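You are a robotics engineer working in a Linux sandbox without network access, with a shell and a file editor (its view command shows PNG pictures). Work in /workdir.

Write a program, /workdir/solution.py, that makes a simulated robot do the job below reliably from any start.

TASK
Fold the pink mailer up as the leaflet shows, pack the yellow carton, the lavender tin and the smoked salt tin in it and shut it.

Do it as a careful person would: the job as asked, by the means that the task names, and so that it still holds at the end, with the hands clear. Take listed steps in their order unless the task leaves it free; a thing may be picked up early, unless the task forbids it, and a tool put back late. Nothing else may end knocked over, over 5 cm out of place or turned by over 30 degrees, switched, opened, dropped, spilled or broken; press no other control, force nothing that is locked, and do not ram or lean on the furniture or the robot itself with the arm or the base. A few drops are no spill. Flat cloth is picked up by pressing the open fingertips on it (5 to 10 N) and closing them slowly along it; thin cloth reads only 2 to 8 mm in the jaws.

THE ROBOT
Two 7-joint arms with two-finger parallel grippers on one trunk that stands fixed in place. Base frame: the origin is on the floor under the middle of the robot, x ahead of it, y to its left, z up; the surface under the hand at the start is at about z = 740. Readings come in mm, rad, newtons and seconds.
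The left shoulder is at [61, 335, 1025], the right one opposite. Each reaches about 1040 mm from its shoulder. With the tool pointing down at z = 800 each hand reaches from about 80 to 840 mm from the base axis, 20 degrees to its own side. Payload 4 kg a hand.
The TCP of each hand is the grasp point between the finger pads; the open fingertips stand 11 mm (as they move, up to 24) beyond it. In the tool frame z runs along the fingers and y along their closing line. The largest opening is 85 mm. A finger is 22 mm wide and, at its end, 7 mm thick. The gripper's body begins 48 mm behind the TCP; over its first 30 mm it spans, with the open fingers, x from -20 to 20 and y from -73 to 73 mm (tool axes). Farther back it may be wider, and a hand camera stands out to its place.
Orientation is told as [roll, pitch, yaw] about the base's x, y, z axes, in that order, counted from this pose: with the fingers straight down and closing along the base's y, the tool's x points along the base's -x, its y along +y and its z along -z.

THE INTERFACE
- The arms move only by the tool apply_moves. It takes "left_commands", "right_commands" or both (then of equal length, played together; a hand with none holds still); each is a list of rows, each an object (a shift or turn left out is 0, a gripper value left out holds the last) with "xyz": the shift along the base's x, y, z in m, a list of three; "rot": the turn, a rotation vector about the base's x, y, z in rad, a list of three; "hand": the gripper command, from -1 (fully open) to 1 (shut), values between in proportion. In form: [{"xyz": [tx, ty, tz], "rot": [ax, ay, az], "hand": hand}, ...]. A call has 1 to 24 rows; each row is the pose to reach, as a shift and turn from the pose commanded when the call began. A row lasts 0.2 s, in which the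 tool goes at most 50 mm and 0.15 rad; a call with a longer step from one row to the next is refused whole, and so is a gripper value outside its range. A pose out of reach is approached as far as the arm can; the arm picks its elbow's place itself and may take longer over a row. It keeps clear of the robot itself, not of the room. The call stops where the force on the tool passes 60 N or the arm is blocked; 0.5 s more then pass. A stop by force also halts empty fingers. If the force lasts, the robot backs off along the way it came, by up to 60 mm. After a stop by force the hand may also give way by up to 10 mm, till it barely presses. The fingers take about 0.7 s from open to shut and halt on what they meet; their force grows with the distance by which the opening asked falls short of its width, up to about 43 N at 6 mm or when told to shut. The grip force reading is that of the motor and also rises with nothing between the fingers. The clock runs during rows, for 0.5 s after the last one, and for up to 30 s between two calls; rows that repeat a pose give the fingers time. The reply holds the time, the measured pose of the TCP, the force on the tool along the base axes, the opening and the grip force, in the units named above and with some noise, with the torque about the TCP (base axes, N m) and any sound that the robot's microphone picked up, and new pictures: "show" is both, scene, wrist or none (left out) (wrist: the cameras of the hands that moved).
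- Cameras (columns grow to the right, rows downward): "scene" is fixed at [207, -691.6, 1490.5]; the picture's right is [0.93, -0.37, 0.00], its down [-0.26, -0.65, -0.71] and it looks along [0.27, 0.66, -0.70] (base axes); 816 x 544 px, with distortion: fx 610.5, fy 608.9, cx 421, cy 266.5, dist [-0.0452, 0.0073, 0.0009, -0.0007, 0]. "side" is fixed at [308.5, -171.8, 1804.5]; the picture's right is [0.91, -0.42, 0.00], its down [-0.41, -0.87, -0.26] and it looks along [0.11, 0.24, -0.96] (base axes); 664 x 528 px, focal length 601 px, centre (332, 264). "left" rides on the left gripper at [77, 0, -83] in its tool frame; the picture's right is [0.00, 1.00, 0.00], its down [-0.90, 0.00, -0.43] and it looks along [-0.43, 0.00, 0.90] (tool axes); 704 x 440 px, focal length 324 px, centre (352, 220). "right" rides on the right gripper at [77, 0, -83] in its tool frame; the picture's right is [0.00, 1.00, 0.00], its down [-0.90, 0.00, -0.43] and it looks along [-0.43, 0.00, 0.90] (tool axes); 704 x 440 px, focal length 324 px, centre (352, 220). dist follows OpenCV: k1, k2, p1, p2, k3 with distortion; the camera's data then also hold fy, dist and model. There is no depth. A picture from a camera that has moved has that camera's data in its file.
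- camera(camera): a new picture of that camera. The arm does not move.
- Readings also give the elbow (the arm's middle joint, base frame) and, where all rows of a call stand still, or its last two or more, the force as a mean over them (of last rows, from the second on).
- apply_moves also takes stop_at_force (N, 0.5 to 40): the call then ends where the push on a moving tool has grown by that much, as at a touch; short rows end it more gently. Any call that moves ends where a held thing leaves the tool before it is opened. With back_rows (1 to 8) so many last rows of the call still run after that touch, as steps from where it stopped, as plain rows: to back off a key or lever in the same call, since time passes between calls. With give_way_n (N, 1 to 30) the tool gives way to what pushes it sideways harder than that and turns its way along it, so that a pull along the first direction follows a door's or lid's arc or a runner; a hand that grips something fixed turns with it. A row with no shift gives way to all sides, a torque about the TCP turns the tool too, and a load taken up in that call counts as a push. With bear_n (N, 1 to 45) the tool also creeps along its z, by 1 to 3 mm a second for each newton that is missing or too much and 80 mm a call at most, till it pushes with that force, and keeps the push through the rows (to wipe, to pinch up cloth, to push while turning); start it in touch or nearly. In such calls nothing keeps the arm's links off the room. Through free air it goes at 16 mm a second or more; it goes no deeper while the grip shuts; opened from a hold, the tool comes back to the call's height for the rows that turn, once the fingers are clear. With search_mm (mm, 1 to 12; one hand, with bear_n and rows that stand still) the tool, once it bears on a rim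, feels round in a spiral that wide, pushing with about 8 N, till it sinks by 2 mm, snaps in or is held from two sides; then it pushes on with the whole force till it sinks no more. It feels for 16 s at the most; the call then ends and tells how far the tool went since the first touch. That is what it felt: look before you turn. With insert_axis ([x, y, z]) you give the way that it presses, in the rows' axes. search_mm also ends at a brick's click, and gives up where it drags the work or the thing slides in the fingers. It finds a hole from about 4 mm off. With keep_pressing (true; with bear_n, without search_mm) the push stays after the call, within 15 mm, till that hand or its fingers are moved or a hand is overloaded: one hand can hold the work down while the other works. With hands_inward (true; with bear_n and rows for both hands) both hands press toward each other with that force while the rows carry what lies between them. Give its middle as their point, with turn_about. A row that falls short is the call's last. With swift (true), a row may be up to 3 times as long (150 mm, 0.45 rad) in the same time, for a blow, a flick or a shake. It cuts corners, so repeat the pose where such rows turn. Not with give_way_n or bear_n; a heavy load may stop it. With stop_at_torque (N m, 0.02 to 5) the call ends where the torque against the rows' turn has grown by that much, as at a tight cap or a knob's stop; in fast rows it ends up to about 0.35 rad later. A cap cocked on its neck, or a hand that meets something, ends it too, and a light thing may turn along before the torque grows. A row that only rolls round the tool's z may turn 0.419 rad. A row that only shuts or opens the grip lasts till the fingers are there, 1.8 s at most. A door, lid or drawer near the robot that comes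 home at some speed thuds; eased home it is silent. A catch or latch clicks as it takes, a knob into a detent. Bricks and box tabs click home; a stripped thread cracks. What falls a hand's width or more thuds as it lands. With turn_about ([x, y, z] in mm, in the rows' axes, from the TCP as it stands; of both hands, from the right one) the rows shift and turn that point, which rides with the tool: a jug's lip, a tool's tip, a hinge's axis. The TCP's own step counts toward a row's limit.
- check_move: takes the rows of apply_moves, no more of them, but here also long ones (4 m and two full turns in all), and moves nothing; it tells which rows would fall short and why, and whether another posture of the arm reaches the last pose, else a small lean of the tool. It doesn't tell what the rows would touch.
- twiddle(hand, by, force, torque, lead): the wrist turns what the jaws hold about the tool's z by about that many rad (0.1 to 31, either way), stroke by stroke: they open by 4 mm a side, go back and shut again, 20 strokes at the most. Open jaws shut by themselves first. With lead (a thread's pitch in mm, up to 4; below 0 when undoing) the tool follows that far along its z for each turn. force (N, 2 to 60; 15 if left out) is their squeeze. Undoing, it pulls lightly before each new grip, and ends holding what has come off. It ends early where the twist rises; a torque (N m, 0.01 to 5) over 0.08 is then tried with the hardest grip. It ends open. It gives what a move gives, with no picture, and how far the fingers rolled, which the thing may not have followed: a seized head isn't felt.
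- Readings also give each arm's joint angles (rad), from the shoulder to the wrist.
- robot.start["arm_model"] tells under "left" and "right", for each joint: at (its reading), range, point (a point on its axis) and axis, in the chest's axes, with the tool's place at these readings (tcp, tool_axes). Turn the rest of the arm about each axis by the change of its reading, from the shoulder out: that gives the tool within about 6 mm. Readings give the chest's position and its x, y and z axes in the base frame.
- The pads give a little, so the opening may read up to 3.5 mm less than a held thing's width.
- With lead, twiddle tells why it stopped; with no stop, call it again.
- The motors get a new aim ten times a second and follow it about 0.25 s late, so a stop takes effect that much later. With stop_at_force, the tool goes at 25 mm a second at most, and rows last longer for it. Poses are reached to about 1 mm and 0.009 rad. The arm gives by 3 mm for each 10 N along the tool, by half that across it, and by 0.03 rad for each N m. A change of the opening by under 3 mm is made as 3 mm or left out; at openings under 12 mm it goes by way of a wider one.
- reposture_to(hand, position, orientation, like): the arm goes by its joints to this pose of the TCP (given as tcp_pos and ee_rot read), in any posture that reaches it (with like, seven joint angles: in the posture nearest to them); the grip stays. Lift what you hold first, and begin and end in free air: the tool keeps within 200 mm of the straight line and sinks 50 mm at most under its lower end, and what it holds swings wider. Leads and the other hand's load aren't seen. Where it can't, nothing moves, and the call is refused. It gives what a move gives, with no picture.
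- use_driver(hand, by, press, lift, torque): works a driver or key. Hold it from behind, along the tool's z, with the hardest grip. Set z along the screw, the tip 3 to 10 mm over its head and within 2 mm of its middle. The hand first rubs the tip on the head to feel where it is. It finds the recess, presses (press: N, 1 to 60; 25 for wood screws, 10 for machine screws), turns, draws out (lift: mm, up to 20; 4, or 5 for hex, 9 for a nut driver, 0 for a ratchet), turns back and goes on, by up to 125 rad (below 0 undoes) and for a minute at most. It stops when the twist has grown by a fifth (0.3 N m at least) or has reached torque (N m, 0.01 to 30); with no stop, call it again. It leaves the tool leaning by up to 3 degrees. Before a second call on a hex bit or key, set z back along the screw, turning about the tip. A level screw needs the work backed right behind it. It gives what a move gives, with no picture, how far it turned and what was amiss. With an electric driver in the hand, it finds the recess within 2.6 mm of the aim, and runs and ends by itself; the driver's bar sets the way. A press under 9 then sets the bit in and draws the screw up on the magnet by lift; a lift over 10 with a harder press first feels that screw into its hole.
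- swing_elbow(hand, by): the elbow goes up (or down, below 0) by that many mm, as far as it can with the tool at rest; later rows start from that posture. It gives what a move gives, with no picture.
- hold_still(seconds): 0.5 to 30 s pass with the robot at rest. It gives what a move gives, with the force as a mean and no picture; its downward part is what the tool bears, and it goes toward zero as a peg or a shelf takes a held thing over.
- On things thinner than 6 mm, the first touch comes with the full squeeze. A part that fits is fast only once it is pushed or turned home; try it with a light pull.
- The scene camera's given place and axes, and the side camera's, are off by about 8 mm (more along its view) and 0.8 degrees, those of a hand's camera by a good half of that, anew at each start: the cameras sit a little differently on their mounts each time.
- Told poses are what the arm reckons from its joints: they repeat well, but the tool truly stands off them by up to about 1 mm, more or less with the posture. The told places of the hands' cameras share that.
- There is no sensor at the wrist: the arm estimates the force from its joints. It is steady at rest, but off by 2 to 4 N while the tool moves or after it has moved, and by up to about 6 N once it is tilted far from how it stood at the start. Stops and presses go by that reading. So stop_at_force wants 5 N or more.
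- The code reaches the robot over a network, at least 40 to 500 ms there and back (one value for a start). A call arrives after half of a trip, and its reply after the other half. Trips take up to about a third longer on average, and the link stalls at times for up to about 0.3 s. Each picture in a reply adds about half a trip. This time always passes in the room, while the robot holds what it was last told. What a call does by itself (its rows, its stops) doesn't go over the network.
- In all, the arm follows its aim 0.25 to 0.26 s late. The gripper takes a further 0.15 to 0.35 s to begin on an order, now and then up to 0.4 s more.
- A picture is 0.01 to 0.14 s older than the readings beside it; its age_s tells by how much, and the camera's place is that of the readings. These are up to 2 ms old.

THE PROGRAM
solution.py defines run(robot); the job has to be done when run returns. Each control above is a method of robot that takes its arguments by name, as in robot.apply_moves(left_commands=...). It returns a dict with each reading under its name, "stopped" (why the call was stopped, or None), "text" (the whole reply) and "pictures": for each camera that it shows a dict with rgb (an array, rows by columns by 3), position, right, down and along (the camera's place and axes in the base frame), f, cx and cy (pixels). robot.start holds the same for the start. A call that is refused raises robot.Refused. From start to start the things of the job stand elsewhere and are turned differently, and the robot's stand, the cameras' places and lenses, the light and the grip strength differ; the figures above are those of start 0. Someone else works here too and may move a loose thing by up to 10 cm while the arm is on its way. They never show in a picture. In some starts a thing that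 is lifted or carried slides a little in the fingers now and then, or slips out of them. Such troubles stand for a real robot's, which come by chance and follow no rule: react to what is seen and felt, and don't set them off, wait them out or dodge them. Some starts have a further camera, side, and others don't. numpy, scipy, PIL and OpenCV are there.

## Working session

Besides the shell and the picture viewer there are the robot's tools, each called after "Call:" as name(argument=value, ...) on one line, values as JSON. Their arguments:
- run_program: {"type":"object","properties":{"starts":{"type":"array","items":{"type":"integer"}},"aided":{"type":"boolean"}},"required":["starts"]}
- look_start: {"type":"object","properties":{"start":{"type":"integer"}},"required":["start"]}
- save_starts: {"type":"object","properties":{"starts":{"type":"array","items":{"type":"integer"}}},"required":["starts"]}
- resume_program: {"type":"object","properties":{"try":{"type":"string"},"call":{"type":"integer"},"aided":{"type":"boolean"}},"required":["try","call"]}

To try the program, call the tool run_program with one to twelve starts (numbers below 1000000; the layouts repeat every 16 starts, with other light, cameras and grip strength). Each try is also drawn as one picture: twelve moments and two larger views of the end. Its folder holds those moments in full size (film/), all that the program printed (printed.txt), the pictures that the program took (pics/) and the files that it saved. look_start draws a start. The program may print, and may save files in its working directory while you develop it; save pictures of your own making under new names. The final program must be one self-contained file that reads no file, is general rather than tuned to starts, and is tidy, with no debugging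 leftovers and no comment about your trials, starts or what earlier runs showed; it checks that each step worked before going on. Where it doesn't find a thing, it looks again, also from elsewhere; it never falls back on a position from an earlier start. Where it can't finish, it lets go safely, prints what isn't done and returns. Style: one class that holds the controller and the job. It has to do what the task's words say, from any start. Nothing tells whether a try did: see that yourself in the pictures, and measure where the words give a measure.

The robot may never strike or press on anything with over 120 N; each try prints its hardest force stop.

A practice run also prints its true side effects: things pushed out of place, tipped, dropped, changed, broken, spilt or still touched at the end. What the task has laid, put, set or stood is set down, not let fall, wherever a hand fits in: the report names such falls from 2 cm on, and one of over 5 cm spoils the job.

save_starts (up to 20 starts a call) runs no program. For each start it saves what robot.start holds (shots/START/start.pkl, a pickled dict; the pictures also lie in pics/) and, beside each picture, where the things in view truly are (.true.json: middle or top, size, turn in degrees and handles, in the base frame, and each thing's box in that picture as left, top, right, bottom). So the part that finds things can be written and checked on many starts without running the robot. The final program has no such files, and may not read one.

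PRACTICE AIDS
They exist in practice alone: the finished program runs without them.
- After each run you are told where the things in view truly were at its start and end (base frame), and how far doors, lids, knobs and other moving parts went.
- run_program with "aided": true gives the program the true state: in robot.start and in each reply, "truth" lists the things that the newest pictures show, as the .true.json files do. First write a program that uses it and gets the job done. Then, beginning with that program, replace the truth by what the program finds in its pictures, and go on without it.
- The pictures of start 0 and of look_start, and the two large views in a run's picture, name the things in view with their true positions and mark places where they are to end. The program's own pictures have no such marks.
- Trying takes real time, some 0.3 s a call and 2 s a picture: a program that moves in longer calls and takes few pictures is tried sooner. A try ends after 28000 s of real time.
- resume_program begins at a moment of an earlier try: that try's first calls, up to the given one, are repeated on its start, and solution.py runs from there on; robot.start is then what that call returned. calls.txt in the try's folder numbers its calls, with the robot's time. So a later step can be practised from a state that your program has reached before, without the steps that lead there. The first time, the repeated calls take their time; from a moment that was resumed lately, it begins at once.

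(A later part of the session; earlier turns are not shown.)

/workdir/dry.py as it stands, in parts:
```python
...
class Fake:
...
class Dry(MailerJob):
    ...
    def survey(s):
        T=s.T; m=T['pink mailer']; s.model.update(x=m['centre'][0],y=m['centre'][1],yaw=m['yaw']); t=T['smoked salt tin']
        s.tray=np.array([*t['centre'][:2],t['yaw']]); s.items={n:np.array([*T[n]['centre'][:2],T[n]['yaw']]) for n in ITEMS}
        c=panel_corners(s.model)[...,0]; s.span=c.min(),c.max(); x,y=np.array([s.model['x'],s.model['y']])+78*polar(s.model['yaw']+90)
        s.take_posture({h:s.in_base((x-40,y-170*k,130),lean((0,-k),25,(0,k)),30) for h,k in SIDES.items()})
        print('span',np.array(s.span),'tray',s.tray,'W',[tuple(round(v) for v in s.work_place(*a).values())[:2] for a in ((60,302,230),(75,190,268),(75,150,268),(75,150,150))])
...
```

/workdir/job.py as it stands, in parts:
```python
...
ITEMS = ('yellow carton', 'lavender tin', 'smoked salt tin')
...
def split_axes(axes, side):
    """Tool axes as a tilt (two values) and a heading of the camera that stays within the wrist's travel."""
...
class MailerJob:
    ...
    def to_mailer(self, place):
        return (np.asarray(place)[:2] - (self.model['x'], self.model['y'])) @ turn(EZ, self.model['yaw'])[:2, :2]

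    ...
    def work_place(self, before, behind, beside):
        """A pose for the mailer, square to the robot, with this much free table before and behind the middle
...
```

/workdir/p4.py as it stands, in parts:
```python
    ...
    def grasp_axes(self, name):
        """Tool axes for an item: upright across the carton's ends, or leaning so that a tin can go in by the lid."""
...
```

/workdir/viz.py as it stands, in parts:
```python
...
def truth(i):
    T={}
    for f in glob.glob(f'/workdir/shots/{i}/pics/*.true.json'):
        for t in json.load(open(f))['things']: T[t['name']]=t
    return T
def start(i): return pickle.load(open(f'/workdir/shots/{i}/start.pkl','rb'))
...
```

Call:
run_program(starts=[57,21,22,24,26,27], aided=true)

```text
start 57: the program ran to its end; ended at 499 s after 261 calls; force stops 0; side effects: none; picture: runs/048_start57/film.png
truly, at the start (base frame, mm): pink mailer middle [312.0, 215.0, 741.0], turned -99.0 degrees; yellow carton middle [390.0, -310.0, 755.0], turned 2.0 degrees; pink mailer inside top [316.0, 214.0, 743.0], turned -99.0 degrees; lavender tin middle [384.0, -150.0, 756.0], turned 2.0 degrees; smoked salt tin middle [387.0, -230.0, 756.0], turned 2.0 degrees; orange prep tray middle [387.0, -232.0, 745.0], turned 2.0 degrees; pink mailer right lid wing middle [463.0, 91.0, 741.0], turned to 0.0 degrees (shut 90.0, open 0.0); pink mailer lid middle [477.0, 190.0, 741.0], turned to -0.0 degrees (shut 90.0, open 0.0); pink mailer right back ear middle [377.0, 95.0, 741.0], turned to 0.0 degrees (shut 90.0, open 0.0); pink mailer back wall middle [396.0, 202.0, 741.0], turned to -0.0 degrees (shut 90.0, open 0.0); pink mailer tuck flap middle [556.0, 178.0, 741.0], turned to -0.0 degrees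 (shut 90.0, open 0.0); napkin middle [576.0, -434.0, 757.0], its own corners [[554.0, -435.0, 740.0], [509.0, -507.0, 741.0], [603.0, -436.0, 741.0], [611.0, -310.0, 743.0]], 23% lying open; pink mailer right outer wall middle [294.0, 97.0, 741.0], turned to -0.0 degrees (shut 90.0, open 0.0); pink mailer left lid wing middle [493.0, 288.0, 741.0], turned to 0.0 degrees (shut 90.0, open 0.0); pink mailer right wall top middle [289.0, 64.0, 741.0], turned to 0.0 degrees (shut 90.0, open 0.0); pink mailer left back ear middle [410.0, 310.0, 741.0], turned to 0.0 degrees (shut 90.0, open 0.0)
truly, at the end (base frame, mm): pink mailer middle [421.0, 229.0, 741.0], turned -90.0 degrees; yellow carton middle [396.0, 230.0, 754.0], turned 90.0 degrees; lavender tin middle [445.0, 275.0, 755.0], turned 7.0 degrees; smoked salt tin middle [444.0, 210.0, 755.0], turned 42.0 degrees; pink mailer right wall top middle [421.0, 144.0, 803.0], turned to 86.1 degrees (shut 90.0, open 0.0); pink mailer left wall top middle [421.0, 314.0, 802.0], turned to 92.8 degrees (shut 90.0, open 0.0); pink mailer right outer wall middle [421.0, 140.0, 772.0], turned to 89.6 degrees (shut 90.0, open 0.0); pink mailer right lid wing middle [422.0, 151.0, 778.0], turned to 89.0 degrees (shut 90.0, open 0.0); pink mailer left outer wall middle [421.0, 317.0, 772.0], turned to 89.6 degrees (shut 90.0, open 0.0); pink mailer left lid wing middle [422.0, 306.0, 778.0], turned to 89.0 degrees (shut 90.0, open 0.0); pink mailer right front ear middle [391.0, 144.0, 771.0], turned to 89.5 degrees (shut 90.0, open 0.0); pink mailer right inner wall middle [421.0, 147.0, 773.0], turned to 93.2 degrees (shut 90.0, open 0.0); pink mailer left front ear middle [390.0, 314.0, 771.0], turned to 89.5 degrees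 (shut 90.0, open 0.0); pink mailer left inner wall middle [421.0, 310.0, 772.0], turned to 86.5 degrees (shut 90.0, open 0.0); pink mailer right back ear middle [451.0, 144.0, 770.0], turned to 89.5 degrees (shut 90.0, open 0.0); pink mailer left back ear middle [451.0, 314.0, 770.0], turned to 89.5 degrees (shut 90.0, open 0.0)
truly, parts that move: pink mailer right lid wing turns from 90 (shut) to 0 (open) degrees: 0 at the start, -0.9 to 164.2 on the way, 89 at the end; pink mailer lid turns from 90 (shut) to 0 (open) degrees: -0 at the start, -2.1 to 91.3 on the way, 91.3 at the end; pink mailer right back ear turns from 90 (shut) to 0 (open) degrees: 0 at the start, -78.8 to 164.7 on the way, 89.5 at the end; pink mailer back wall turns from 90 (shut) to 0 (open) degrees: -0 at the start, -0.1 to 163.9 on the way, 91.2 at the end; pink mailer tuck flap turns from 90 (shut) to 0 (open) degrees: -0 at the start, -0 to 126.3 on the way, 88.3 at the end; pink mailer right outer wall turns from 90 (shut) to 0 (open) degrees: -0 at the start, -0 to 90.4 on the way, 89.6 at the end; pink mailer left lid wing turns from 90 (shut) to 0 (open) degrees: 0 at the start, 0 to 166.4 on the way, 89 at the end; pink mailer right wall top turns from 90 (shut) to 0 (open) degrees: 0 at the start, -0.6 to 98.9 on the way, 86.1 at the end
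survey 18s x=311 y=215 yaw=-99 tray [ 384. -232.    0.]
11-23 45s front wall x1 sup 0.89 front=64(65)
23-41 81s back wall x1 sup 0.91 front=54(55) back=40(40)
41-59 119s back wall x1 sup 0.88 front=44(44) back=102(101) lbe=-46(-45) rbe=-45(-45)
59-71 146s front wall x1 sup 0.94 front=95(95) lfe=-37(-38) rfe=-38(-38)
71-86 180s right ears x1 sup 0.91 front=85(85) back=87(87) rfe=87(88) rbe=91(90)
86-101 213s left ears x1 sup 0.92 lfe=86(86) lbe=86(86)
101-126 258s right wall x1 sup 0.92 ro=89(90) rt=90(86) ri=90(93)
126-150 306s left wall x1 sup 0.94 lo=89(90) lt=90(93) li=90(86)
150-169 331s yellow carton x1 sup 0.92
169-188 355s lavender tin x1 sup 0.93
188-196 369s second tin x1 sup 0.93
196-215 395s smoked salt tin x1 sup 0.93
215-225 417s left wing x1 sup 0.92 lw=88(89)
225-234 439s tuck flap x1 sup 0.93 tuck=66(65)
234-245 467s right wing x1 sup 0.94 rw=87(87)
245-261 498s lid x1 sup 0.97 lid=89(91) tuck=80(88)
The mailer is folded, packed and shut.

start 21: the program ran to its end; ended at 507 s after 262 calls; force stops 0; side effects: none; picture: runs/048_start21/film.png
truly, at the start (base frame, mm): pink mailer middle [449.0, 219.0, 741.0], turned -42.0 degrees; yellow carton middle [498.0, -324.0, 755.0], turned 8.0 degrees; pink mailer inside top [452.0, 222.0, 743.0], turned -42.0 degrees; lavender tin middle [477.0, -166.0, 756.0], turned 8.0 degrees; smoked salt tin middle [488.0, -245.0, 756.0], turned 8.0 degrees; pink mailer right outer wall middle [539.0, 141.0, 741.0], turned to -0.0 degrees (shut 90.0, open 0.0); pink mailer right wall top middle [564.0, 118.0, 741.0], turned to 0.0 degrees (shut 90.0, open 0.0); pink mailer right back ear middle [586.0, 210.0, 741.0], turned to 0.0 degrees (shut 90.0, open 0.0); pink mailer right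 front ear middle [476.0, 85.0, 741.0], turned to -0.0 degrees (shut 90.0, open 0.0); pink mailer right inner wall middle [589.0, 96.0, 741.0], turned to 0.0 degrees (shut 90.0, open 0.0); pink mailer back wall middle [506.0, 283.0, 741.0], turned to -0.0 degrees (shut 90.0, open 0.0); pink mailer front wall middle [394.0, 156.0, 741.0], turned to 0.0 degrees (shut 90.0, open 0.0); pink mailer right lid wing middle [635.0, 279.0, 741.0], turned to 0.0 degrees (shut 90.0, open 0.0); mailer leaflet middle [770.0, 213.0, 873.0], turned -106.0 degrees; pink mailer lid middle [560.0, 345.0, 741.0], turned to -0.0 degrees (shut 90.0, open 0.0); pink mailer left outer wall middle [360.0, 298.0, 741.0], turned to -0.0 degrees (shut 90.0, open 0.0)
truly, at the end (base frame, mm): pink mailer middle [421.0, 227.0, 741.0], turned -89.0 degrees; yellow carton middle [395.0, 226.0, 754.0], turned 91.0 degrees; pink mailer inside top [425.0, 228.0, 743.0], turned -89.0 degrees; lavender tin middle [441.0, 273.0, 755.0], turned 17.0 degrees; smoked salt tin middle [442.0, 209.0, 755.0], turned 8.0 degrees; pink mailer left wall top middle [419.0, 313.0, 802.0], turned to 92.7 degrees (shut 90.0, open 0.0); pink mailer right wall top middle [422.0, 142.0, 803.0], turned to 87.1 degrees (shut 90.0, open 0.0); pink mailer left outer wall middle [419.0, 316.0, 772.0], turned to 89.6 degrees (shut 90.0, open 0.0); pink mailer right outer wall middle [422.0, 139.0, 772.0], turned to 89.5 degrees (shut 90.0, open 0.0); pink mailer left lid wing middle [420.0, 305.0, 778.0], turned to 89.0 degrees (shut 90.0, open 0.0); pink mailer right lid wing middle [423.0, 150.0, 778.0], turned to 89.0 degrees (shut 90.0, open 0.0); pink mailer right front ear middle [392.0, 142.0, 771.0], turned to 89.5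 degrees (shut 90.0, open 0.0); pink mailer left front ear middle [389.0, 312.0, 771.0], turned to 89.5 degrees (shut 90.0, open 0.0); pink mailer right inner wall middle [422.0, 146.0, 773.0], turned to 92.2 degrees (shut 90.0, open 0.0); pink mailer left inner wall middle [419.0, 309.0, 772.0], turned to 86.6 degrees (shut 90.0, open 0.0); pink mailer left back ear middle [449.0, 313.0, 770.0], turned to 89.5 degrees (shut 90.0, open 0.0)
truly, parts that move: pink mailer right outer wall turns from 90 (shut) to 0 (open) degrees: -0 at the start, -0 to 90.4 on the way, 89.5 at the end; pink mailer right wall top turns from 90 (shut) to 0 (open) degrees: 0 at the start, -0.6 to 98.6 on the way, 87.1 at the end; pink mailer right back ear turns from 90 (shut) to 0 (open) degrees: 0 at the start, -78.8 to 167.5 on the way, 89.5 at the end; pink mailer right front ear turns from 90 (shut) to 0 (open) degrees: -0 at the start, -68.8 to 155.3 on the way, 89.5 at the end; pink mailer right inner wall turns from 90 (shut) to 0 (open) degrees: 0 at the start, 0 to 109.3 on the way, 92.2 at the end; pink mailer back wall turns from 90 (shut) to 0 (open) degrees: -0 at the start, -0.1 to 163.7 on the way, 91.2 at the end; pink mailer front wall turns from 90 (shut) to 0 (open) degrees: 0 at the start, 0 to 159.9 on the way, 89.2 at the end; pink mailer right lid wing turns from 90 (shut) to 0 (open) degrees: 0 at the start, -0.4 to 163.9 on the way, 89 at the end
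survey 17s x=449 y=219 yaw=-41 tray [ 488. -244.   10.]
11-23 43s front wall x1 sup 0.85 front=63(64)
23-41 82s back wall x1 sup 0.86 front=54(54) back=39(40)
41-59 119s back wall x1 sup 0.85 front=45(45) back=102(101) lbe=-46(-45) rbe=-45(-45)
59-71 146s front wall x1 sup 0.94 front=94(94) lfe=-36(-36) rfe=-36(-36)
71-86 181s right ears x1 sup 0.88 front=86(86) back=86(85) rfe=85(85) rbe=93(92)
86-101 215s left ears x1 sup 0.93 lfe=88(88) lbe=86(86)
101-126 261s right wall x1 sup 0.90 ro=89(90) rt=90(89) ri=90(91)
126-151 310s left wall x1 sup 0.93 lo=89(90) lt=90(93) li=90(86)
151-170 337s yellow carton x1 sup 0.89
170-189 362s lavender tin x1 sup 0.89
189-197 377s second tin x1 sup 0.90
197-216 402s smoked salt tin x1 sup 0.90
216-226 423s left wing x1 sup 0.89 lw=89(88)
226-235 446s tuck flap x1 sup 0.93 tuck=64(64)
235-246 473s right wing x1 sup 0.91 rw=88(88)
246-262 506s lid x1 sup 0.96 lid=88(91) tuck=80(88)
The mailer is folded, packed and shut.

start 22: the program ran to its end; ended at 477 s after 233 calls; force stops 0; side effects: gift box on the floor; picture: runs/048_start22/film.png
truly, at the start (base frame, mm): pink mailer middle [464.0, 230.0, 741.0], turned -73.0 degrees; yellow carton middle [673.0, 49.0, 755.0], turned -174.0 degrees; pink mailer inside top [468.0, 231.0, 743.0], turned -73.0 degrees; lavender tin middle [690.0, -110.0, 756.0], turned -174.0 degrees; smoked salt tin middle [682.0, -30.0, 756.0], turned -174.0 degrees; pink mailer left back ear middle [512.0, 358.0, 741.0], turned to 0.0 degrees (shut 90.0, open 0.0); pink mailer left wall top middle [420.0, 376.0, 741.0], turned to 0.0 degrees (shut 90.0, open 0.0); pink mailer left outer wall middle [429.0, 344.0, 741.0], turned to -0.0 degrees (shut 90.0, open 0.0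); pink mailer left inner wall middle [410.0, 408.0, 741.0], turned to 0.0 degrees (shut 90.0, open 0.0); pink mailer left lid wing middle [596.0, 373.0, 741.0], turned to 0.0 degrees (shut 90.0, open 0.0); pink mailer back wall middle [545.0, 254.0, 741.0], turned to -0.0 degrees (shut 90.0, open 0.0); pink mailer left front ear middle [353.0, 310.0, 741.0], turned to -0.0 degrees (shut 90.0, open 0.0); pink mailer lid middle [624.0, 278.0, 741.0], turned to -0.0 degrees (shut 90.0, open 0.0); pink mailer right inner wall middle [518.0, 51.0, 741.0], turned to 0.0 degrees (shut 90.0, open 0.0); pink mailer front wall middle [383.0, 205.0, 741.0], turned to 0.0 degrees (shut 90.0, open 0.0); pink mailer tuck flap middle [700.0, 301.0, 741.0], turned to -0.0 degrees (shut 90.0, open 0.0)
truly, at the end (base frame, mm): pink mailer middle [150.0, 314.0, 55.0], turned -19.0 degrees; yellow carton middle [679.0, 53.0, 755.0], turned -173.0 degrees; pink mailer inside top [151.0, 315.0, 51.0], turned -19.0 degrees; lavender tin middle [691.0, -109.0, 756.0], turned -174.0 degrees; smoked salt tin middle [682.0, -30.0, 756.0], turned -174.0 degrees
truly, parts that move: pink mailer left back ear turns from 90 (shut) to 0 (open) degrees: 0 at the start, -78.8 to 158.8 on the way, 89.5 at the end; pink mailer left wall top turns from 90 (shut) to 0 (open) degrees: 0 at the start, -0.7 to 99.3 on the way, 93 at the end; pink mailer left outer wall turns from 90 (shut) to 0 (open) degrees: -0 at the start, -0.1 to 90.4 on the way, 89.6 at the end; pink mailer left inner wall turns from 90 (shut) to 0 (open) degrees: 0 at the start, 0 to 109.8 on the way, 86.3 at the end; pink mailer left lid wing turns from 90 (shut) to 0 (open) degrees: 0 at the start, 0 to 0.9 on the way,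 0.7 at the end; pink mailer back wall turns from 90 (shut) to 0 (open) degrees: -0 at the start, -0.1 to 163.7 on the way, 89.8 at the end; pink mailer left front ear turns from 90 (shut) to 0 (open) degrees: -0 at the start, -67.4 to 157.5 on the way, 89.5 at the end; pink mailer lid turns from 90 (shut) to 0 (open) degrees: -0 at the start, -0.9 to 8.7 on the way, 0.9 at the end
survey 32s x=465 y=229 yaw=-73 tray [684. -28.   5.]
11-23 59s front wall x1 sup 0.89 front=63(64)
23-41 99s back wall x1 sup 0.91 front=53(54) back=40(40)
41-59 140s back wall x1 sup 0.85 front=44(44) back=102(101) lbe=-46(-45) rbe=-45(-45)
59-71 169s front wall x1 sup 0.93 front=94(94) lfe=-34(-34) rfe=-35(-34)
71-86 207s right ears x1 sup 0.88 front=85(85) back=82(82) rfe=85(85) rbe=96(95)
86-101 242s left ears x1 sup 0.91 lfe=87(87) lbe=88(87)
101-126 292s right wall x1 sup 0.88 ro=89(90) rt=90(86) ri=90(93)
126-150 344s left wall x1 sup 0.90 lo=89(90) lt=90(93) li=90(86)
packing the yellow carton: the mailer is not where it was
packing the yellow carton: the mailer is not where it was
packing the yellow carton: the mailer is not where it was
150-230 470s yellow carton x3 sup 0.01
Not done: packing it, shutting it (stopped in row 1 (left hand): the arm was blocked (forearm on something outside); the commanded pose is now the measured one).

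start 24: the program ran to its end; ended at 568 s after 261 calls; force stops 0; side effects: none; picture: runs/048_start24/film.png
truly, at the start (base frame, mm): pink mailer middle [339.0, 149.0, 741.0], turned -75.0 degrees; yellow carton middle [306.0, -183.0, 755.0], turned -163.0 degrees; pink mailer inside top [343.0, 150.0, 743.0], turned -75.0 degrees; lavender tin middle [354.0, -336.0, 756.0], turned -163.0 degrees; smoked salt tin middle [330.0, -260.0, 756.0], turned -163.0 degrees; pink mailer lid middle [500.0, 193.0, 741.0], turned to -0.0 degrees (shut 90.0, open 0.0); pink mailer right lid wing middle [527.0, 97.0, 741.0], turned to 0.0 degrees (shut 90.0, open 0.0); pink mailer tuck flap middle [577.0, 214.0, 741.0], turned to -0.0 degrees (shut 90.0, open 0.0); pink mailer back wall middle [421.0, 172.0, 741.0], turned to -0.0 degrees (shut 90.0, open 0.0); pink mailer right back ear middle [448.0, 66.0, 741.0], turned to 0.0 degrees (shut 90.0, open 0.0); pink mailer left lid wing middle [475.0, 289.0, 741.0], turned to 0.0 degrees (shut 90.0, open 0.0); pink mailer left back ear middle [391.0, 276.0, 741.0], turned to 0.0 degrees (shut 90.0, open 0.0); mailer leaflet middle [755.0, 43.0, 873.0], turned -87.0 degrees; pink mailer right outer wall middle [370.0, 35.0, 741.0], turned to -0.0 degrees (shut 90.0, open 0.0); pink mailer right wall top middle [379.0, 2.0, 741.0], turned to 0.0 degrees (shut 90.0, open 0.0); orange prep tray middle [330.0, -258.0, 745.0], turned -163.0 degrees
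truly, at the end (base frame, mm): pink mailer middle [426.0, 234.0, 741.0], turned -91.0 degrees; yellow carton middle [402.0, 236.0, 754.0], turned -92.0 degrees; pink mailer inside top [430.0, 234.0, 743.0], turned -91.0 degrees; lavender tin middle [448.0, 280.0, 755.0], turned -85.0 degrees; smoked salt tin middle [447.0, 215.0, 755.0], turned -95.0 degrees; pink mailer right wall top middle [424.0, 148.0, 803.0], turned to 88.4 degrees (shut 90.0, open 0.0); pink mailer left wall top middle [428.0, 319.0, 802.0], turned to 92.8 degrees (shut 90.0, open 0.0); pink mailer right outer wall middle [424.0, 145.0, 772.0], turned to 89.5 degrees (shut 90.0, open 0.0); pink mailer left outer wall middle [428.0, 322.0, 772.0], turned to 89.6 degrees (shut 90.0, open 0.0); pink mailer right lid wing middle [426.0, 156.0, 778.0], turned to 89.0 degrees (shut 90.0, open 0.0); pink mailer left lid wing middle [429.0, 310.0, 778.0], turned to 90.3 degrees (shut 90.0, open 0.0); pink mailer left front ear middle [397.0, 319.0, 771.0], turned to 89.5 degrees (shut 90.0, open 0.0); pink mailer right inner wall middle [425.0, 152.0, 773.0], turned to 90.9 degrees (shut 90.0, open 0.0); pink mailer right front ear middle [394.0, 149.0, 771.0], turned to 89.5 degrees (shut 90.0, open 0.0); pink mailer left inner wall middle [428.0, 315.0, 772.0], turned to 86.5 degrees (shut 90.0, open 0.0); pink mailer right back ear middle [454.0, 148.0, 770.0], turned to 89.5 degrees (shut 90.0, open 0.0)
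truly, parts that move: pink mailer lid turns from 90 (shut) to 0 (open) degrees: -0 at the start, -2.3 to 91.3 on the way, 91.3 at the end; pink mailer right lid wing turns from 90 (shut) to 0 (open) degrees: 0 at the start, -0.1 to 164.5 on the way, 89 at the end; pink mailer tuck flap turns from 90 (shut) to 0 (open) degrees: -0 at the start, -0 to 124.9 on the way, 88.3 at the end; pink mailer back wall turns from 90 (shut) to 0 (open) degrees: -0 at the start, -0.1 to 163.7 on the way, 91.2 at the end; pink mailer right back ear turns from 90 (shut) to 0 (open) degrees: 0 at the start, -78.8 to 172 on the way, 89.5 at the end; pink mailer left lid wing turns from 90 (shut) to 0 (open) degrees: 0 at the start, 0 to 167.4 on the way, 90.3 at the end; pink mailer left back ear turns from 90 (shut) to 0 (open) degrees: 0 at the start, -78.8 to 157.3 on the way, 89.5 at the end; pink mailer right outer wall turns from 90 (shut) to 0 (open) degrees: -0 at the start, -0 to 90.4 on the way, 89.5 at the end
survey 20s x=338 y=150 yaw=-75 tray [ 324. -252.   15.]
11-23 50s front wall x1 sup 0.89 front=65(66)
23-41 90s back wall x1 sup 0.89 front=53(53) back=39(40)
41-59 131s back wall x1 sup 0.86 front=44(44) back=102(101) lbe=-47(-45) rbe=-45(-45)
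59-71 162s front wall x1 sup 0.92 front=94(94) lfe=-36(-36) rfe=-36(-36)
71-86 201s right ears x1 sup 0.88 front=85(85) back=84(84) rfe=88(88) rbe=97(96)
86-101 238s left ears x1 sup 0.90 lfe=88(88) lbe=87(87)
101-126 291s right wall x1 sup 0.89 ro=90(90) rt=90(90) ri=90(89)
126-150 344s left wall x1 sup 0.92 lo=89(90) lt=90(93) li=90(86)
150-169 372s yellow carton x1 sup 0.89
169-188 404s lavender tin x1 sup 0.91
188-196 421s second tin x1 sup 0.91
196-215 451s smoked salt tin x1 sup 0.91
215-225 476s left wing x1 sup 0.89 lw=91(90)
225-234 500s tuck flap x1 sup 0.92 tuck=65(66)
234-245 531s right wing x1 sup 0.90 rw=89(89)
245-261 567s lid x1 sup 0.97 lid=89(91) tuck=80(88)
The mailer is folded, packed and shut.

start 26: the program ran to its end; ended at 524 s after 262 calls; force stops 0; side effects: none; picture: runs/048_start26/film.png
truly, at the start (base frame, mm): pink mailer middle [455.0, 150.0, 741.0], turned -110.0 degrees; yellow carton middle [416.0, -212.0, 755.0], turned -107.0 degrees; pink mailer inside top [459.0, 149.0, 743.0], turned -110.0 degrees; lavender tin middle [569.0, -259.0, 756.0], turned -107.0 degrees; smoked salt tin middle [493.0, -235.0, 756.0], turned -107.0 degrees; pink mailer back wall middle [534.0, 121.0, 741.0], turned to -0.0 degrees (shut 90.0, open 0.0); orange prep tray middle [491.0, -235.0, 745.0], turned -107.0 degrees; pink mailer lid middle [612.0, 92.0, 741.0], turned to -0.0 degrees (shut 90.0, open 0.0); pink mailer left back ear middle [570.0, 223.0, 741.0], turned to 0.0 degrees (shut 90.0, open 0.0); pink mailer right back ear middle [495.0, 19.0, 741.0], turned to 0.0 degrees (shut 90.0, open 0.0); pink mailer left lid wing middle [647.0, 185.0, 741.0], turned to 0.0 degrees (shut 90.0, open 0.0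); pink mailer right lid wing middle [578.0, -1.0, 741.0], turned to 0.0 degrees (shut 90.0, open 0.0); pink mailer left outer wall middle [496.0, 262.0, 741.0], turned to -0.0 degrees (shut 90.0, open 0.0); pink mailer right outer wall middle [413.0, 39.0, 741.0], turned to -0.0 degrees (shut 90.0, open 0.0); pink mailer front wall middle [376.0, 179.0, 741.0], turned to 0.0 degrees (shut 90.0, open 0.0); pink mailer tuck flap middle [686.0, 65.0, 741.0], turned to -0.0 degrees (shut 90.0, open 0.0)
truly, at the end (base frame, mm): pink mailer middle [424.0, 231.0, 741.0], turned -90.0 degrees; yellow carton middle [401.0, 232.0, 754.0], turned -90.0 degrees; pink mailer inside top [428.0, 231.0, 743.0], turned -90.0 degrees; lavender tin middle [448.0, 277.0, 755.0], turned -109.0 degrees; smoked salt tin middle [447.0, 212.0, 755.0], turned -107.0 degrees; pink mailer right wall top middle [425.0, 146.0, 803.0], turned to 86.6 degrees (shut 90.0, open 0.0); pink mailer left wall top middle [424.0, 316.0, 802.0], turned to 93.7 degrees (shut 90.0, open 0.0); pink mailer right outer wall middle [425.0, 142.0, 772.0], turned to 89.6 degrees (shut 90.0, open 0.0); pink mailer left outer wall middle [424.0, 319.0, 772.0], turned to 89.6 degrees (shut 90.0, open 0.0); pink mailer right lid wing middle [426.0, 154.0, 778.0], turned to 89.2 degrees (shut 90.0, open 0.0); pink mailer left lid wing middle [425.0, 308.0, 778.0], turned to 89.0 degrees (shut 90.0, open 0.0); pink mailer right inner wall middle [425.0, 149.0, 773.0], turned to 92.7 degrees (shut 90.0, open 0.0); pink mailer left front ear middle [393.0, 316.0, 771.0], turned to 89.5 degrees (shut 90.0, open 0.0); pink mailer left inner wall middle [424.0, 312.0, 772.0], turned to 85.7 degrees (shut 90.0, open 0.0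); pink mailer left back ear middle [454.0, 316.0, 770.0], turned to 89.5 degrees (shut 90.0, open 0.0); pink mailer lid middle [425.0, 231.0, 800.0], turned to 91.3 degrees (shut 90.0, open 0.0)
truly, parts that move: pink mailer back wall turns from 90 (shut) to 0 (open) degrees: -0 at the start, -0.1 to 163.9 on the way, 91.2 at the end; pink mailer lid turns from 90 (shut) to 0 (open) degrees: -0 at the start, -2.5 to 91.3 on the way, 91.3 at the end; pink mailer left back ear turns from 90 (shut) to 0 (open) degrees: 0 at the start, -78.8 to 158.1 on the way, 89.5 at the end; pink mailer right back ear turns from 90 (shut) to 0 (open) degrees: 0 at the start, -78.8 to 165.1 on the way, 89.5 at the end; pink mailer left lid wing turns from 90 (shut) to 0 (open) degrees: 0 at the start, 0 to 165.3 on the way, 89 at the end; pink mailer right lid wing turns from 90 (shut) to 0 (open) degrees: 0 at the start, -0.3 to 163.3 on the way, 89.2 at the end; pink mailer left outer wall turns from 90 (shut) to 0 (open) degrees: -0 at the start, -0 to 90.4 on the way, 89.6 at the end; pink mailer right outer wall turns from 90 (shut) to 0 (open) degrees: -0 at the start, -0 to 90.4 on the way, 89.6 at the end
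survey 17s x=454 y=150 yaw=-110 tray [ 488. -232.   70.]
11-24 47s front wall x1 sup 0.89 front=63(63)
24-42 85s back wall x1 sup 0.91 front=53(53) back=39(40)
42-60 125s back wall x1 sup 0.88 front=43(44) back=102(101) lbe=-46(-45) rbe=-46(-45)
60-72 154s front wall x1 sup 0.93 front=95(95) lfe=-36(-37) rfe=-38(-37)
72-87 189s right ears x1 sup 0.89 front=84(85) back=87(86) rfe=89(89) rbe=92(91)
87-102 224s left ears x1 sup 0.91 lfe=88(88) lbe=87(86)
102-127 271s right wall x1 sup 0.91 ro=90(90) rt=90(87) ri=90(92)
127-151 321s left wall x1 sup 0.93 lo=89(90) lt=90(94) li=90(86)
151-170 347s yellow carton x1 sup 0.91
170-189 375s lavender tin x1 sup 0.91
189-197 391s second tin x1 sup 0.91
197-216 418s smoked salt tin x1 sup 0.91
216-226 441s left wing x1 sup 0.92 lw=89(89)
226-235 465s tuck flap x1 sup 0.92 tuck=65(65)
235-246 491s right wing x1 sup 0.92 rw=90(89)
246-262 524s lid x1 sup 0.98 lid=89(91) tuck=82(88)
The mailer is folded, packed and shut.

start 27: the program ran to its end; ended at 493 s after 262 calls; force stops 0; side effects: none; picture: runs/048_start27/film.png
truly, at the start (base frame, mm): pink mailer middle [399.0, 277.0, 741.0], turned -89.0 degrees; yellow carton middle [667.0, -112.0, 755.0], turned 92.0 degrees; pink mailer inside top [403.0, 277.0, 743.0], turned -89.0 degrees; lavender tin middle [507.0, -118.0, 756.0], turned 92.0 degrees; smoked salt tin middle [587.0, -115.0, 756.0], turned 92.0 degrees; pink mailer back wall middle [484.0, 277.0, 741.0], turned to -0.0 degrees (shut 90.0, open 0.0); pink mailer lid middle [566.0, 278.0, 741.0], turned to -0.0 degrees (shut 90.0, open 0.0); pink mailer left lid wing middle [566.0, 377.0, 741.0], turned to 0.0 degrees (shut 90.0, open 0.0); pink mailer left back ear middle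 [481.0, 386.0, 741.0], turned to 0.0 degrees (shut 90.0, open 0.0); pink mailer tuck flap middle [646.0, 279.0, 741.0], turned to -0.0 degrees (shut 90.0, open 0.0); pink mailer right lid wing middle [568.0, 179.0, 741.0], turned to 0.0 degrees (shut 90.0, open 0.0); pink mailer left outer wall middle [398.0, 396.0, 741.0], turned to -0.0 degrees (shut 90.0, open 0.0); pink mailer right back ear middle [483.0, 169.0, 741.0], turned to 0.0 degrees (shut 90.0, open 0.0); orange prep tray middle [589.0, -115.0, 745.0], turned 92.0 degrees; mailer leaflet middle [784.0, 327.0, 873.0], turned -78.0 degrees; pink mailer left wall top middle [398.0, 429.0, 741.0], turned to 0.0 degrees (shut 90.0, open 0.0)
truly, at the end (base frame, mm): pink mailer middle [423.0, 231.0, 741.0], turned -89.0 degrees; yellow carton middle [398.0, 231.0, 754.0], turned 91.0 degrees; pink mailer inside top [427.0, 232.0, 743.0], turned -89.0 degrees; lavender tin middle [442.0, 277.0, 755.0], turned 90.0 degrees; smoked salt tin middle [444.0, 213.0, 755.0], turned 93.0 degrees; pink mailer left wall top middle [422.0, 317.0, 802.0], turned to 93.4 degrees (shut 90.0, open 0.0); pink mailer right wall top middle [424.0, 146.0, 803.0], turned to 83.3 degrees (shut 90.0, open 0.0); pink mailer left outer wall middle [422.0, 320.0, 772.0], turned to 89.6 degrees (shut 90.0, open 0.0); pink mailer left lid wing middle [423.0, 309.0, 778.0], turned to 89.0 degrees (shut 90.0, open 0.0); pink mailer right outer wall middle [424.0, 143.0, 772.0], turned to 89.6 degrees (shut 90.0, open 0.0); pink mailer right lid wing middle [425.0, 154.0, 778.0], turned to 89.0 degrees (shut 90.0, open 0.0); pink mailer left front ear middle [391.0, 316.0, 771.0], turned to 89.5 degrees (shut 90.0, open 0.0); pink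 mailer left inner wall middle [422.0, 313.0, 772.0], turned to 85.9 degrees (shut 90.0, open 0.0); pink mailer right front ear middle [393.0, 146.0, 771.0], turned to 89.5 degrees (shut 90.0, open 0.0); pink mailer right inner wall middle [424.0, 150.0, 773.0], turned to 96.0 degrees (shut 90.0, open 0.0); pink mailer left back ear middle [451.0, 317.0, 770.0], turned to 89.5 degrees (shut 90.0, open 0.0)
truly, parts that move: pink mailer back wall turns from 90 (shut) to 0 (open) degrees: -0 at the start, -0.1 to 163.8 on the way, 91.2 at the end; pink mailer lid turns from 90 (shut) to 0 (open) degrees: -0 at the start, -2.6 to 91.3 on the way, 91.3 at the end; pink mailer left lid wing turns from 90 (shut) to 0 (open) degrees: 0 at the start, 0 to 164.6 on the way, 89 at the end; pink mailer left back ear turns from 90 (shut) to 0 (open) degrees: 0 at the start, -78.8 to 158.7 on the way, 89.5 at the end; pink mailer tuck flap turns from 90 (shut) to 0 (open) degrees: -0 at the start, -0 to 123.6 on the way, 88.3 at the end; pink mailer right lid wing turns from 90 (shut) to 0 (open) degrees: 0 at the start, -0.4 to 165.1 on the way, 89 at the end; pink mailer left outer wall turns from 90 (shut) to 0 (open) degrees: -0 at the start, -0 to 90.4 on the way, 89.6 at the end; pink mailer right back ear turns from 90 (shut) to 0 (open) degrees: 0 at the start, -78.8 to 172 on the way, 89.5 at the end
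survey 16s x=399 y=276 yaw=-89 tray [ 588. -112.   90.]
11-23 43s front wall x1 sup 0.87 front=64(64)
23-41 80s back wall x1 sup 0.91 front=54(54) back=39(40)
41-59 116s back wall x1 sup 0.86 front=45(44) back=102(101) lbe=-46(-45) rbe=-45(-45)
59-71 143s front wall x1 sup 0.94 front=95(94) lfe=-35(-36) rfe=-36(-36)
71-86 178s right ears x1 sup 0.90 front=85(85) back=82(81) rfe=87(87) rbe=95(94)
86-101 211s left ears x1 sup 0.91 lfe=88(87) lbe=87(86)
101-126 257s right wall x1 sup 0.90 ro=89(90) rt=90(82) ri=90(97)
126-151 305s left wall x1 sup 0.93 lo=90(90) lt=90(94) li=90(86)
151-170 329s yellow carton x1 sup 0.90
170-189 354s lavender tin x1 sup 0.91
189-197 367s second tin x1 sup 0.92
197-216 391s smoked salt tin x1 sup 0.92
216-226 412s left wing x1 sup 0.92 lw=88(88)
226-235 434s tuck flap x1 sup 0.92 tuck=64(64)
235-246 460s right wing x1 sup 0.92 rw=90(89)
246-262 492s lid x1 sup 0.97 lid=88(91) tuck=84(88)
The mailer is folded, packed and shut.
```

```bash
cd /workdir; sed -n '/===== packing the yel/,$p' runs/048_start22/log.txt | sed 's/go L .* R/R/' | cut -c1-150 | head -34; grep -h "heard" runs/04[678]_*/log.txt | cut -d' ' -f3- | sort | uniq -c;  sed -n '/===== folding the right wall/,/===== folding the left wall/p' runs/048_start27/log.txt | sed 's/go L .* R/R/' | cut -c1-120 | tail -14
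```

```text
[150 344s] ===== packing the yellow carton
[151 347s]   R [210.8 254.9 109.7] F[-1.7 -0.6 -0.1] o85.2
[152 347s] SPOT yellow carton True [674.5  49.2   6.6] ([673.0, 49.0, 755.0], -174.0, 0)
[153 349s]   R [210.2 249.3  41.8] F[ 0.5 -1.9 -0.4] o85.2
[154 349s] SPOT yellow carton True [674.5  49.4   6.9] ([673.0, 49.0, 755.0], -174.0, 0)
[155 351s]   R [209.9 249.6  37.2] F[-0.8 -2.4  0.3] o85.2
[156 352s]   R [209.5 249.4  12.6] F[-1.  -1.5  0. ] o85.2
[157 354s]   R [209.4 249.3  16.8] F[-0.  -1.7  0.5] o80.7
[158 356s]   R [209.7 249.6  50.4] F[ 0.5 -1.7 -0.7] o80.7
[159 359s]   R [185.3 -24.1  50.4] F[-2.4  0.3 -0.4] o80.1
[160 359s] LOOK l sup 0.95 cpu 0.0 x=388 y=271 yaw=-114 front=90 back=90 lfe=90 lbe=90 lo=90 lt=90 li=90(86) rfe=90 rbe=90 ro=90 rt=90(86) ri=90
[161 363s]   R [ 84.  352.6  29.9] F[ 0.9 -3.   0.6] o80.1
[162 365s]   R [ 83.6 352.7  23.5] F[ 2.9 -3.2  9.9] o80.1
[163 368s]   R [ 83.1 352.6  23.5] F[ 1.7 -2.6  9.9] o80.1
[164 372s] right hand out of reach, approached as far as the arm can: row 12 (row 12: joint 4 at its end (1 is at the shoulder); short by 18.
[164 372s]   R [ 89.9 348.8 222.9] F[-0.7 -0.9  0. ] o85.2
[165 375s]   R [143.8  48.2 250.8] F[-1.  -1.7 -0.9] o30.3
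[166 377s]   R [143.2  47.8 150.8] F[ 0.3 -1.2  1.1] o30.3
[168 377s] LOOK lr sup 0.91 cpu 0.0 x=388 y=272 yaw=-114 front=90 back=90 lfe=90 lbe=90 lo=90 lt=90 li=90(86) rfe=90 rbe=90 ro=90 rt=90(86) ri=90
[169 377s] SPOT yellow carton False [674.5  49.4   6.9] ([675.0, 50.0, 755.0], -173.0, 0)
[170 380s]   R [206.3 326.5 249.2] F[ 1.1 -2.7 -0.6] o62.7
[175 385s]   R [ 85.3 370.  109.4] F[ 0.7 -0.4 -1.1] o85.2
[176 385s] SPOT yellow carton True [676.3  50.    7.4] ([675.0, 50.0, 755.0], -173.0, 0)
[177 387s]   R [ 83.1 353.7  40.8] F[ 0.4 -1.7 -0.3] o85.2
[178 387s] SPOT yellow carton True [676.8  50.2   7.4] ([675.0, 50.0, 755.0], -173.0, 0)
[179 389s]   R [ 83.  353.6  36.8] F[ 0.8 -1.2  1.4] o85.2
[180 390s]   R [ 83.4 354.   12.7] F[ 2.4 -2.2  1.2] o85.2
[181 393s]   R [ 83.1 354.2  15.5] F[ 1.7 -0.6 -1. ] o80.7
[182 394s]   R [ 83.  354.   49.6] F[ 1.4 -0.8 -0.3] o80.7
[183 397s]   R [186.  -24.   49.1] F[-1.5 -1.6 -0.8] o80.7
[184 397s] LOOK l sup 0.94 cpu 0.0 x=357 y=276 yaw=-148 front=90 back=90 lfe=90 lbe=90 lo=90 lt=90 li=90(86) rfe=90 rbe=90 ro=90 rt=90(86) ri=90
[185 402s]   R [-154.3  359.4   31. ] F[ 1.6  1.1 -1.2] o80.7
[186 404s]   R [-154.4  359.4   16. ] F[ 0.8 -0.4 -0.1] o80.7
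[187 406s]   R [-154.5  359.2   16.3] F[ 1.5 -1.3 -0.5] o80.7
     26 heard: click, click
      1 heard: thud, thud
[114 240s]   R [ 76.4 -13.4  20.5] F[-2.3  0.   1.2] o29.9
[115 242s]   R [ 85.4 -13.5  25.2] F[-3.2 -1.6 -2.8] o9.4
[116 244s]   R [ 85.2 -13.2  20.6] F[-1.3 -1.5  1. ] o13.3
[117 245s]   R [ 85.7 -13.5  75. ] F[-1.4 -1.3  0. ] o24.1
[118 246s]   R [ 84.4 -13.2  74.5] F[-0.6 -1.   0.1] o0.0
[119 248s] heard: click, click
[119 248s]   R [ 82.3 -13.2  65.6] F[ 1.2 -2.1 12.5] o0.0
[120 249s]   R [ 82.1 -13.3  65.3] F[ 2.9 -3.3 17.9] o0.0
[121 251s]   R [100.8 -25.5 105.5] F[-1.7 -0.3  1.2] o29.9
[122 252s]   R [100.7 -25.5 105.5] F[-1.7 -0.3  1.4] o29.9
[123 253s]   R [100.7 -25.5 105.5] F[-1.5 -0.1  1.4] o29.9
[124 257s]   R [150.4 -15.4 151.1] F[-1.7  0.4  0.1] o29.9
[126 257s] LOOK lr sup 0.90 cpu 0.3 x=426 y=233 yaw=-90 front=90 back=89 lfe=87 lbe=86 rfe=90 rbe=90 ro=89 rt=90(82) ri=
[126 257s] ===== folding the left wall
```

View /workdir/runs/048_start22/film.png

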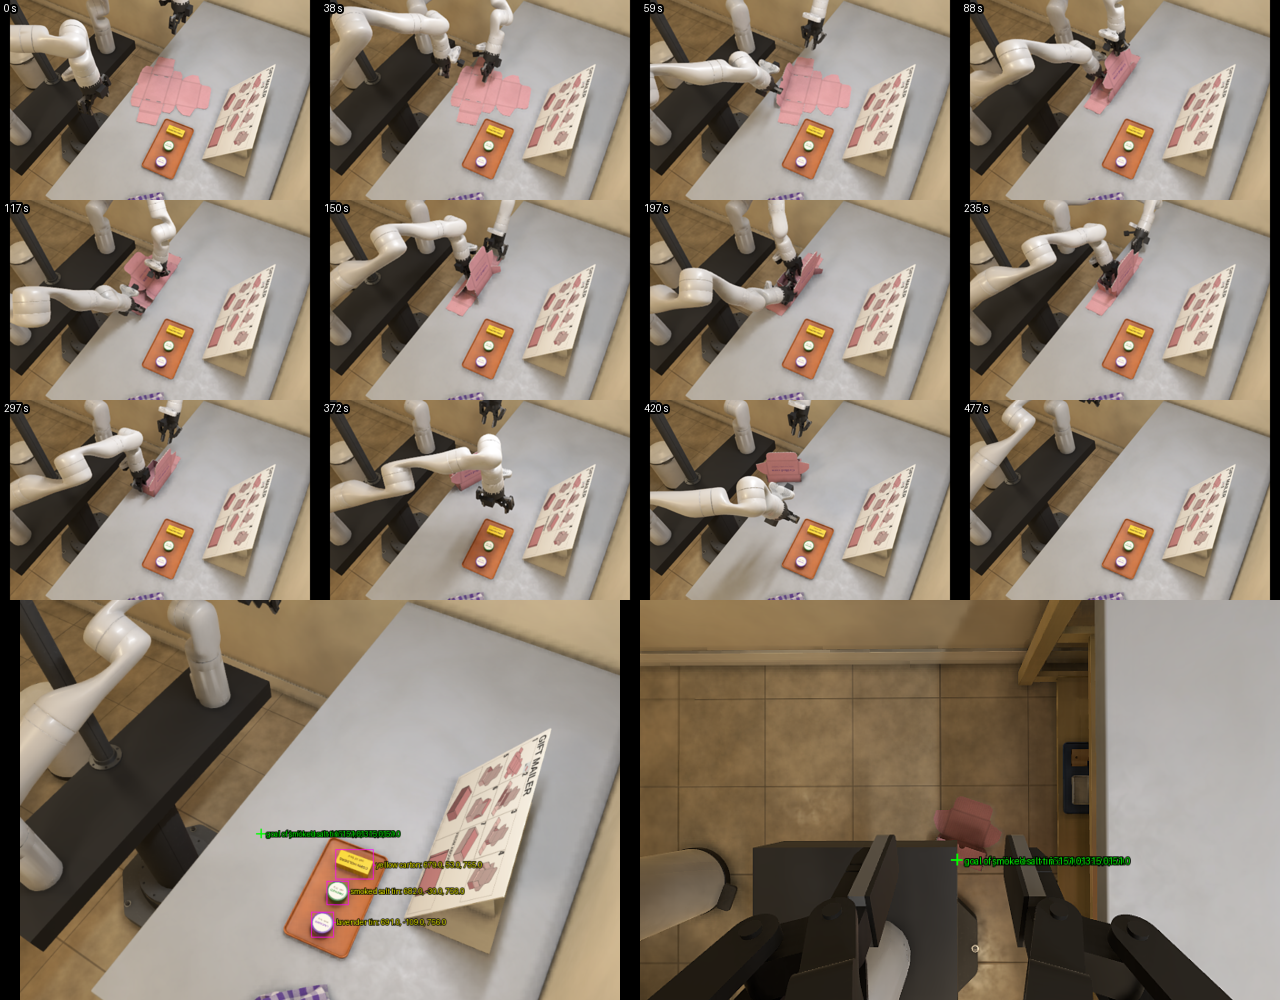

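```bash
cd /workdir && cat > t1.py <<'E'
import sys
sys.argv=['dry.py','']
src=open('dry.py').read().split("ALL=len")[0]; exec(src)
for i in range(16):
    r=Fake(viz.start(i)); j=Dry(r); r.job=j; j.T=viz.truth(i)
    import io,contextlib
    with contextlib.redirect_stdout(io.StringIO()): j.survey()
    j.model.update(j.work_place(75,150,150))
    print(i,'box',round(j.model['x']),j.model['y'],[j.to_mailer(j.items[n]) for n in ITEMS],'cam',[round(split_axes(j.grasp_axes(n),1)[2]) for n in ITEMS])
E
python3 t1.py
```

```text
0 box 425 230 [array([446.,  52.]), array([605.,  31.]), array([526.,  42.])] cam [82, 180, 180]
1 box 425 230 [array([417., 321.]), array([474., 171.]), array([445., 246.])] cam [21, 180, 180]
2 box 425 230 [array([447.,  -9.]), array([297., -63.]), array([372., -36.])] cam [110, 180, 180]
3 box 425 230 [array([419.,  68.]), array([451., -89.]), array([435., -10.])] cam [192, 130, 170]
4 box 425 230 [array([267.,  76.]), array([304., 232.]), array([285., 154.])] cam [166, 180, 180]
5 box 425 230 [array([554.,  73.]), array([396.,  52.]), array([475.,  63.])] cam [98, 180, 180]
6 box 425 254 [array([205., 248.]), array([364., 265.]), array([284., 257.])] cam [96, 180, 180]
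7 box 456 230 [array([490., 166.]), array([430., 315.]), array([460., 241.])] cam [22, 180, 180]
8 box 425 230 [array([ 413., -119.]), array([566., -71.]), array([490., -95.])] cam [107, 100, 110]
9 box 425 230 [array([540., -35.]), array([380., -41.]), array([460., -38.])] cam [92, 170, 140]
10 box 425 230 [array([442.,  -9.]), array([489., 144.]), array([465.,  68.])] cam [163, 180, 180]
11 box 425 230 [array([342., 242.]), array([348.,  82.]), array([345., 162.])] cam [182, 180, 180]
12 box 425 230 [array([623.,  72.]), array([483.,  -4.]), array([553.,  34.])] cam [118, 160, 180]
13 box 425 230 [array([262.,  90.]), array([283., 249.]), array([272., 170.])] cam [173, 180, 180]
14 box 425 230 [array([418.,   1.]), array([266.,  51.]), array([342.,  26.])] cam [72, 180, 180]
15 box 425 230 [array([534.,  63.]), array([376.,  43.]), array([455.,  53.])] cam [97, 180, 180]
```

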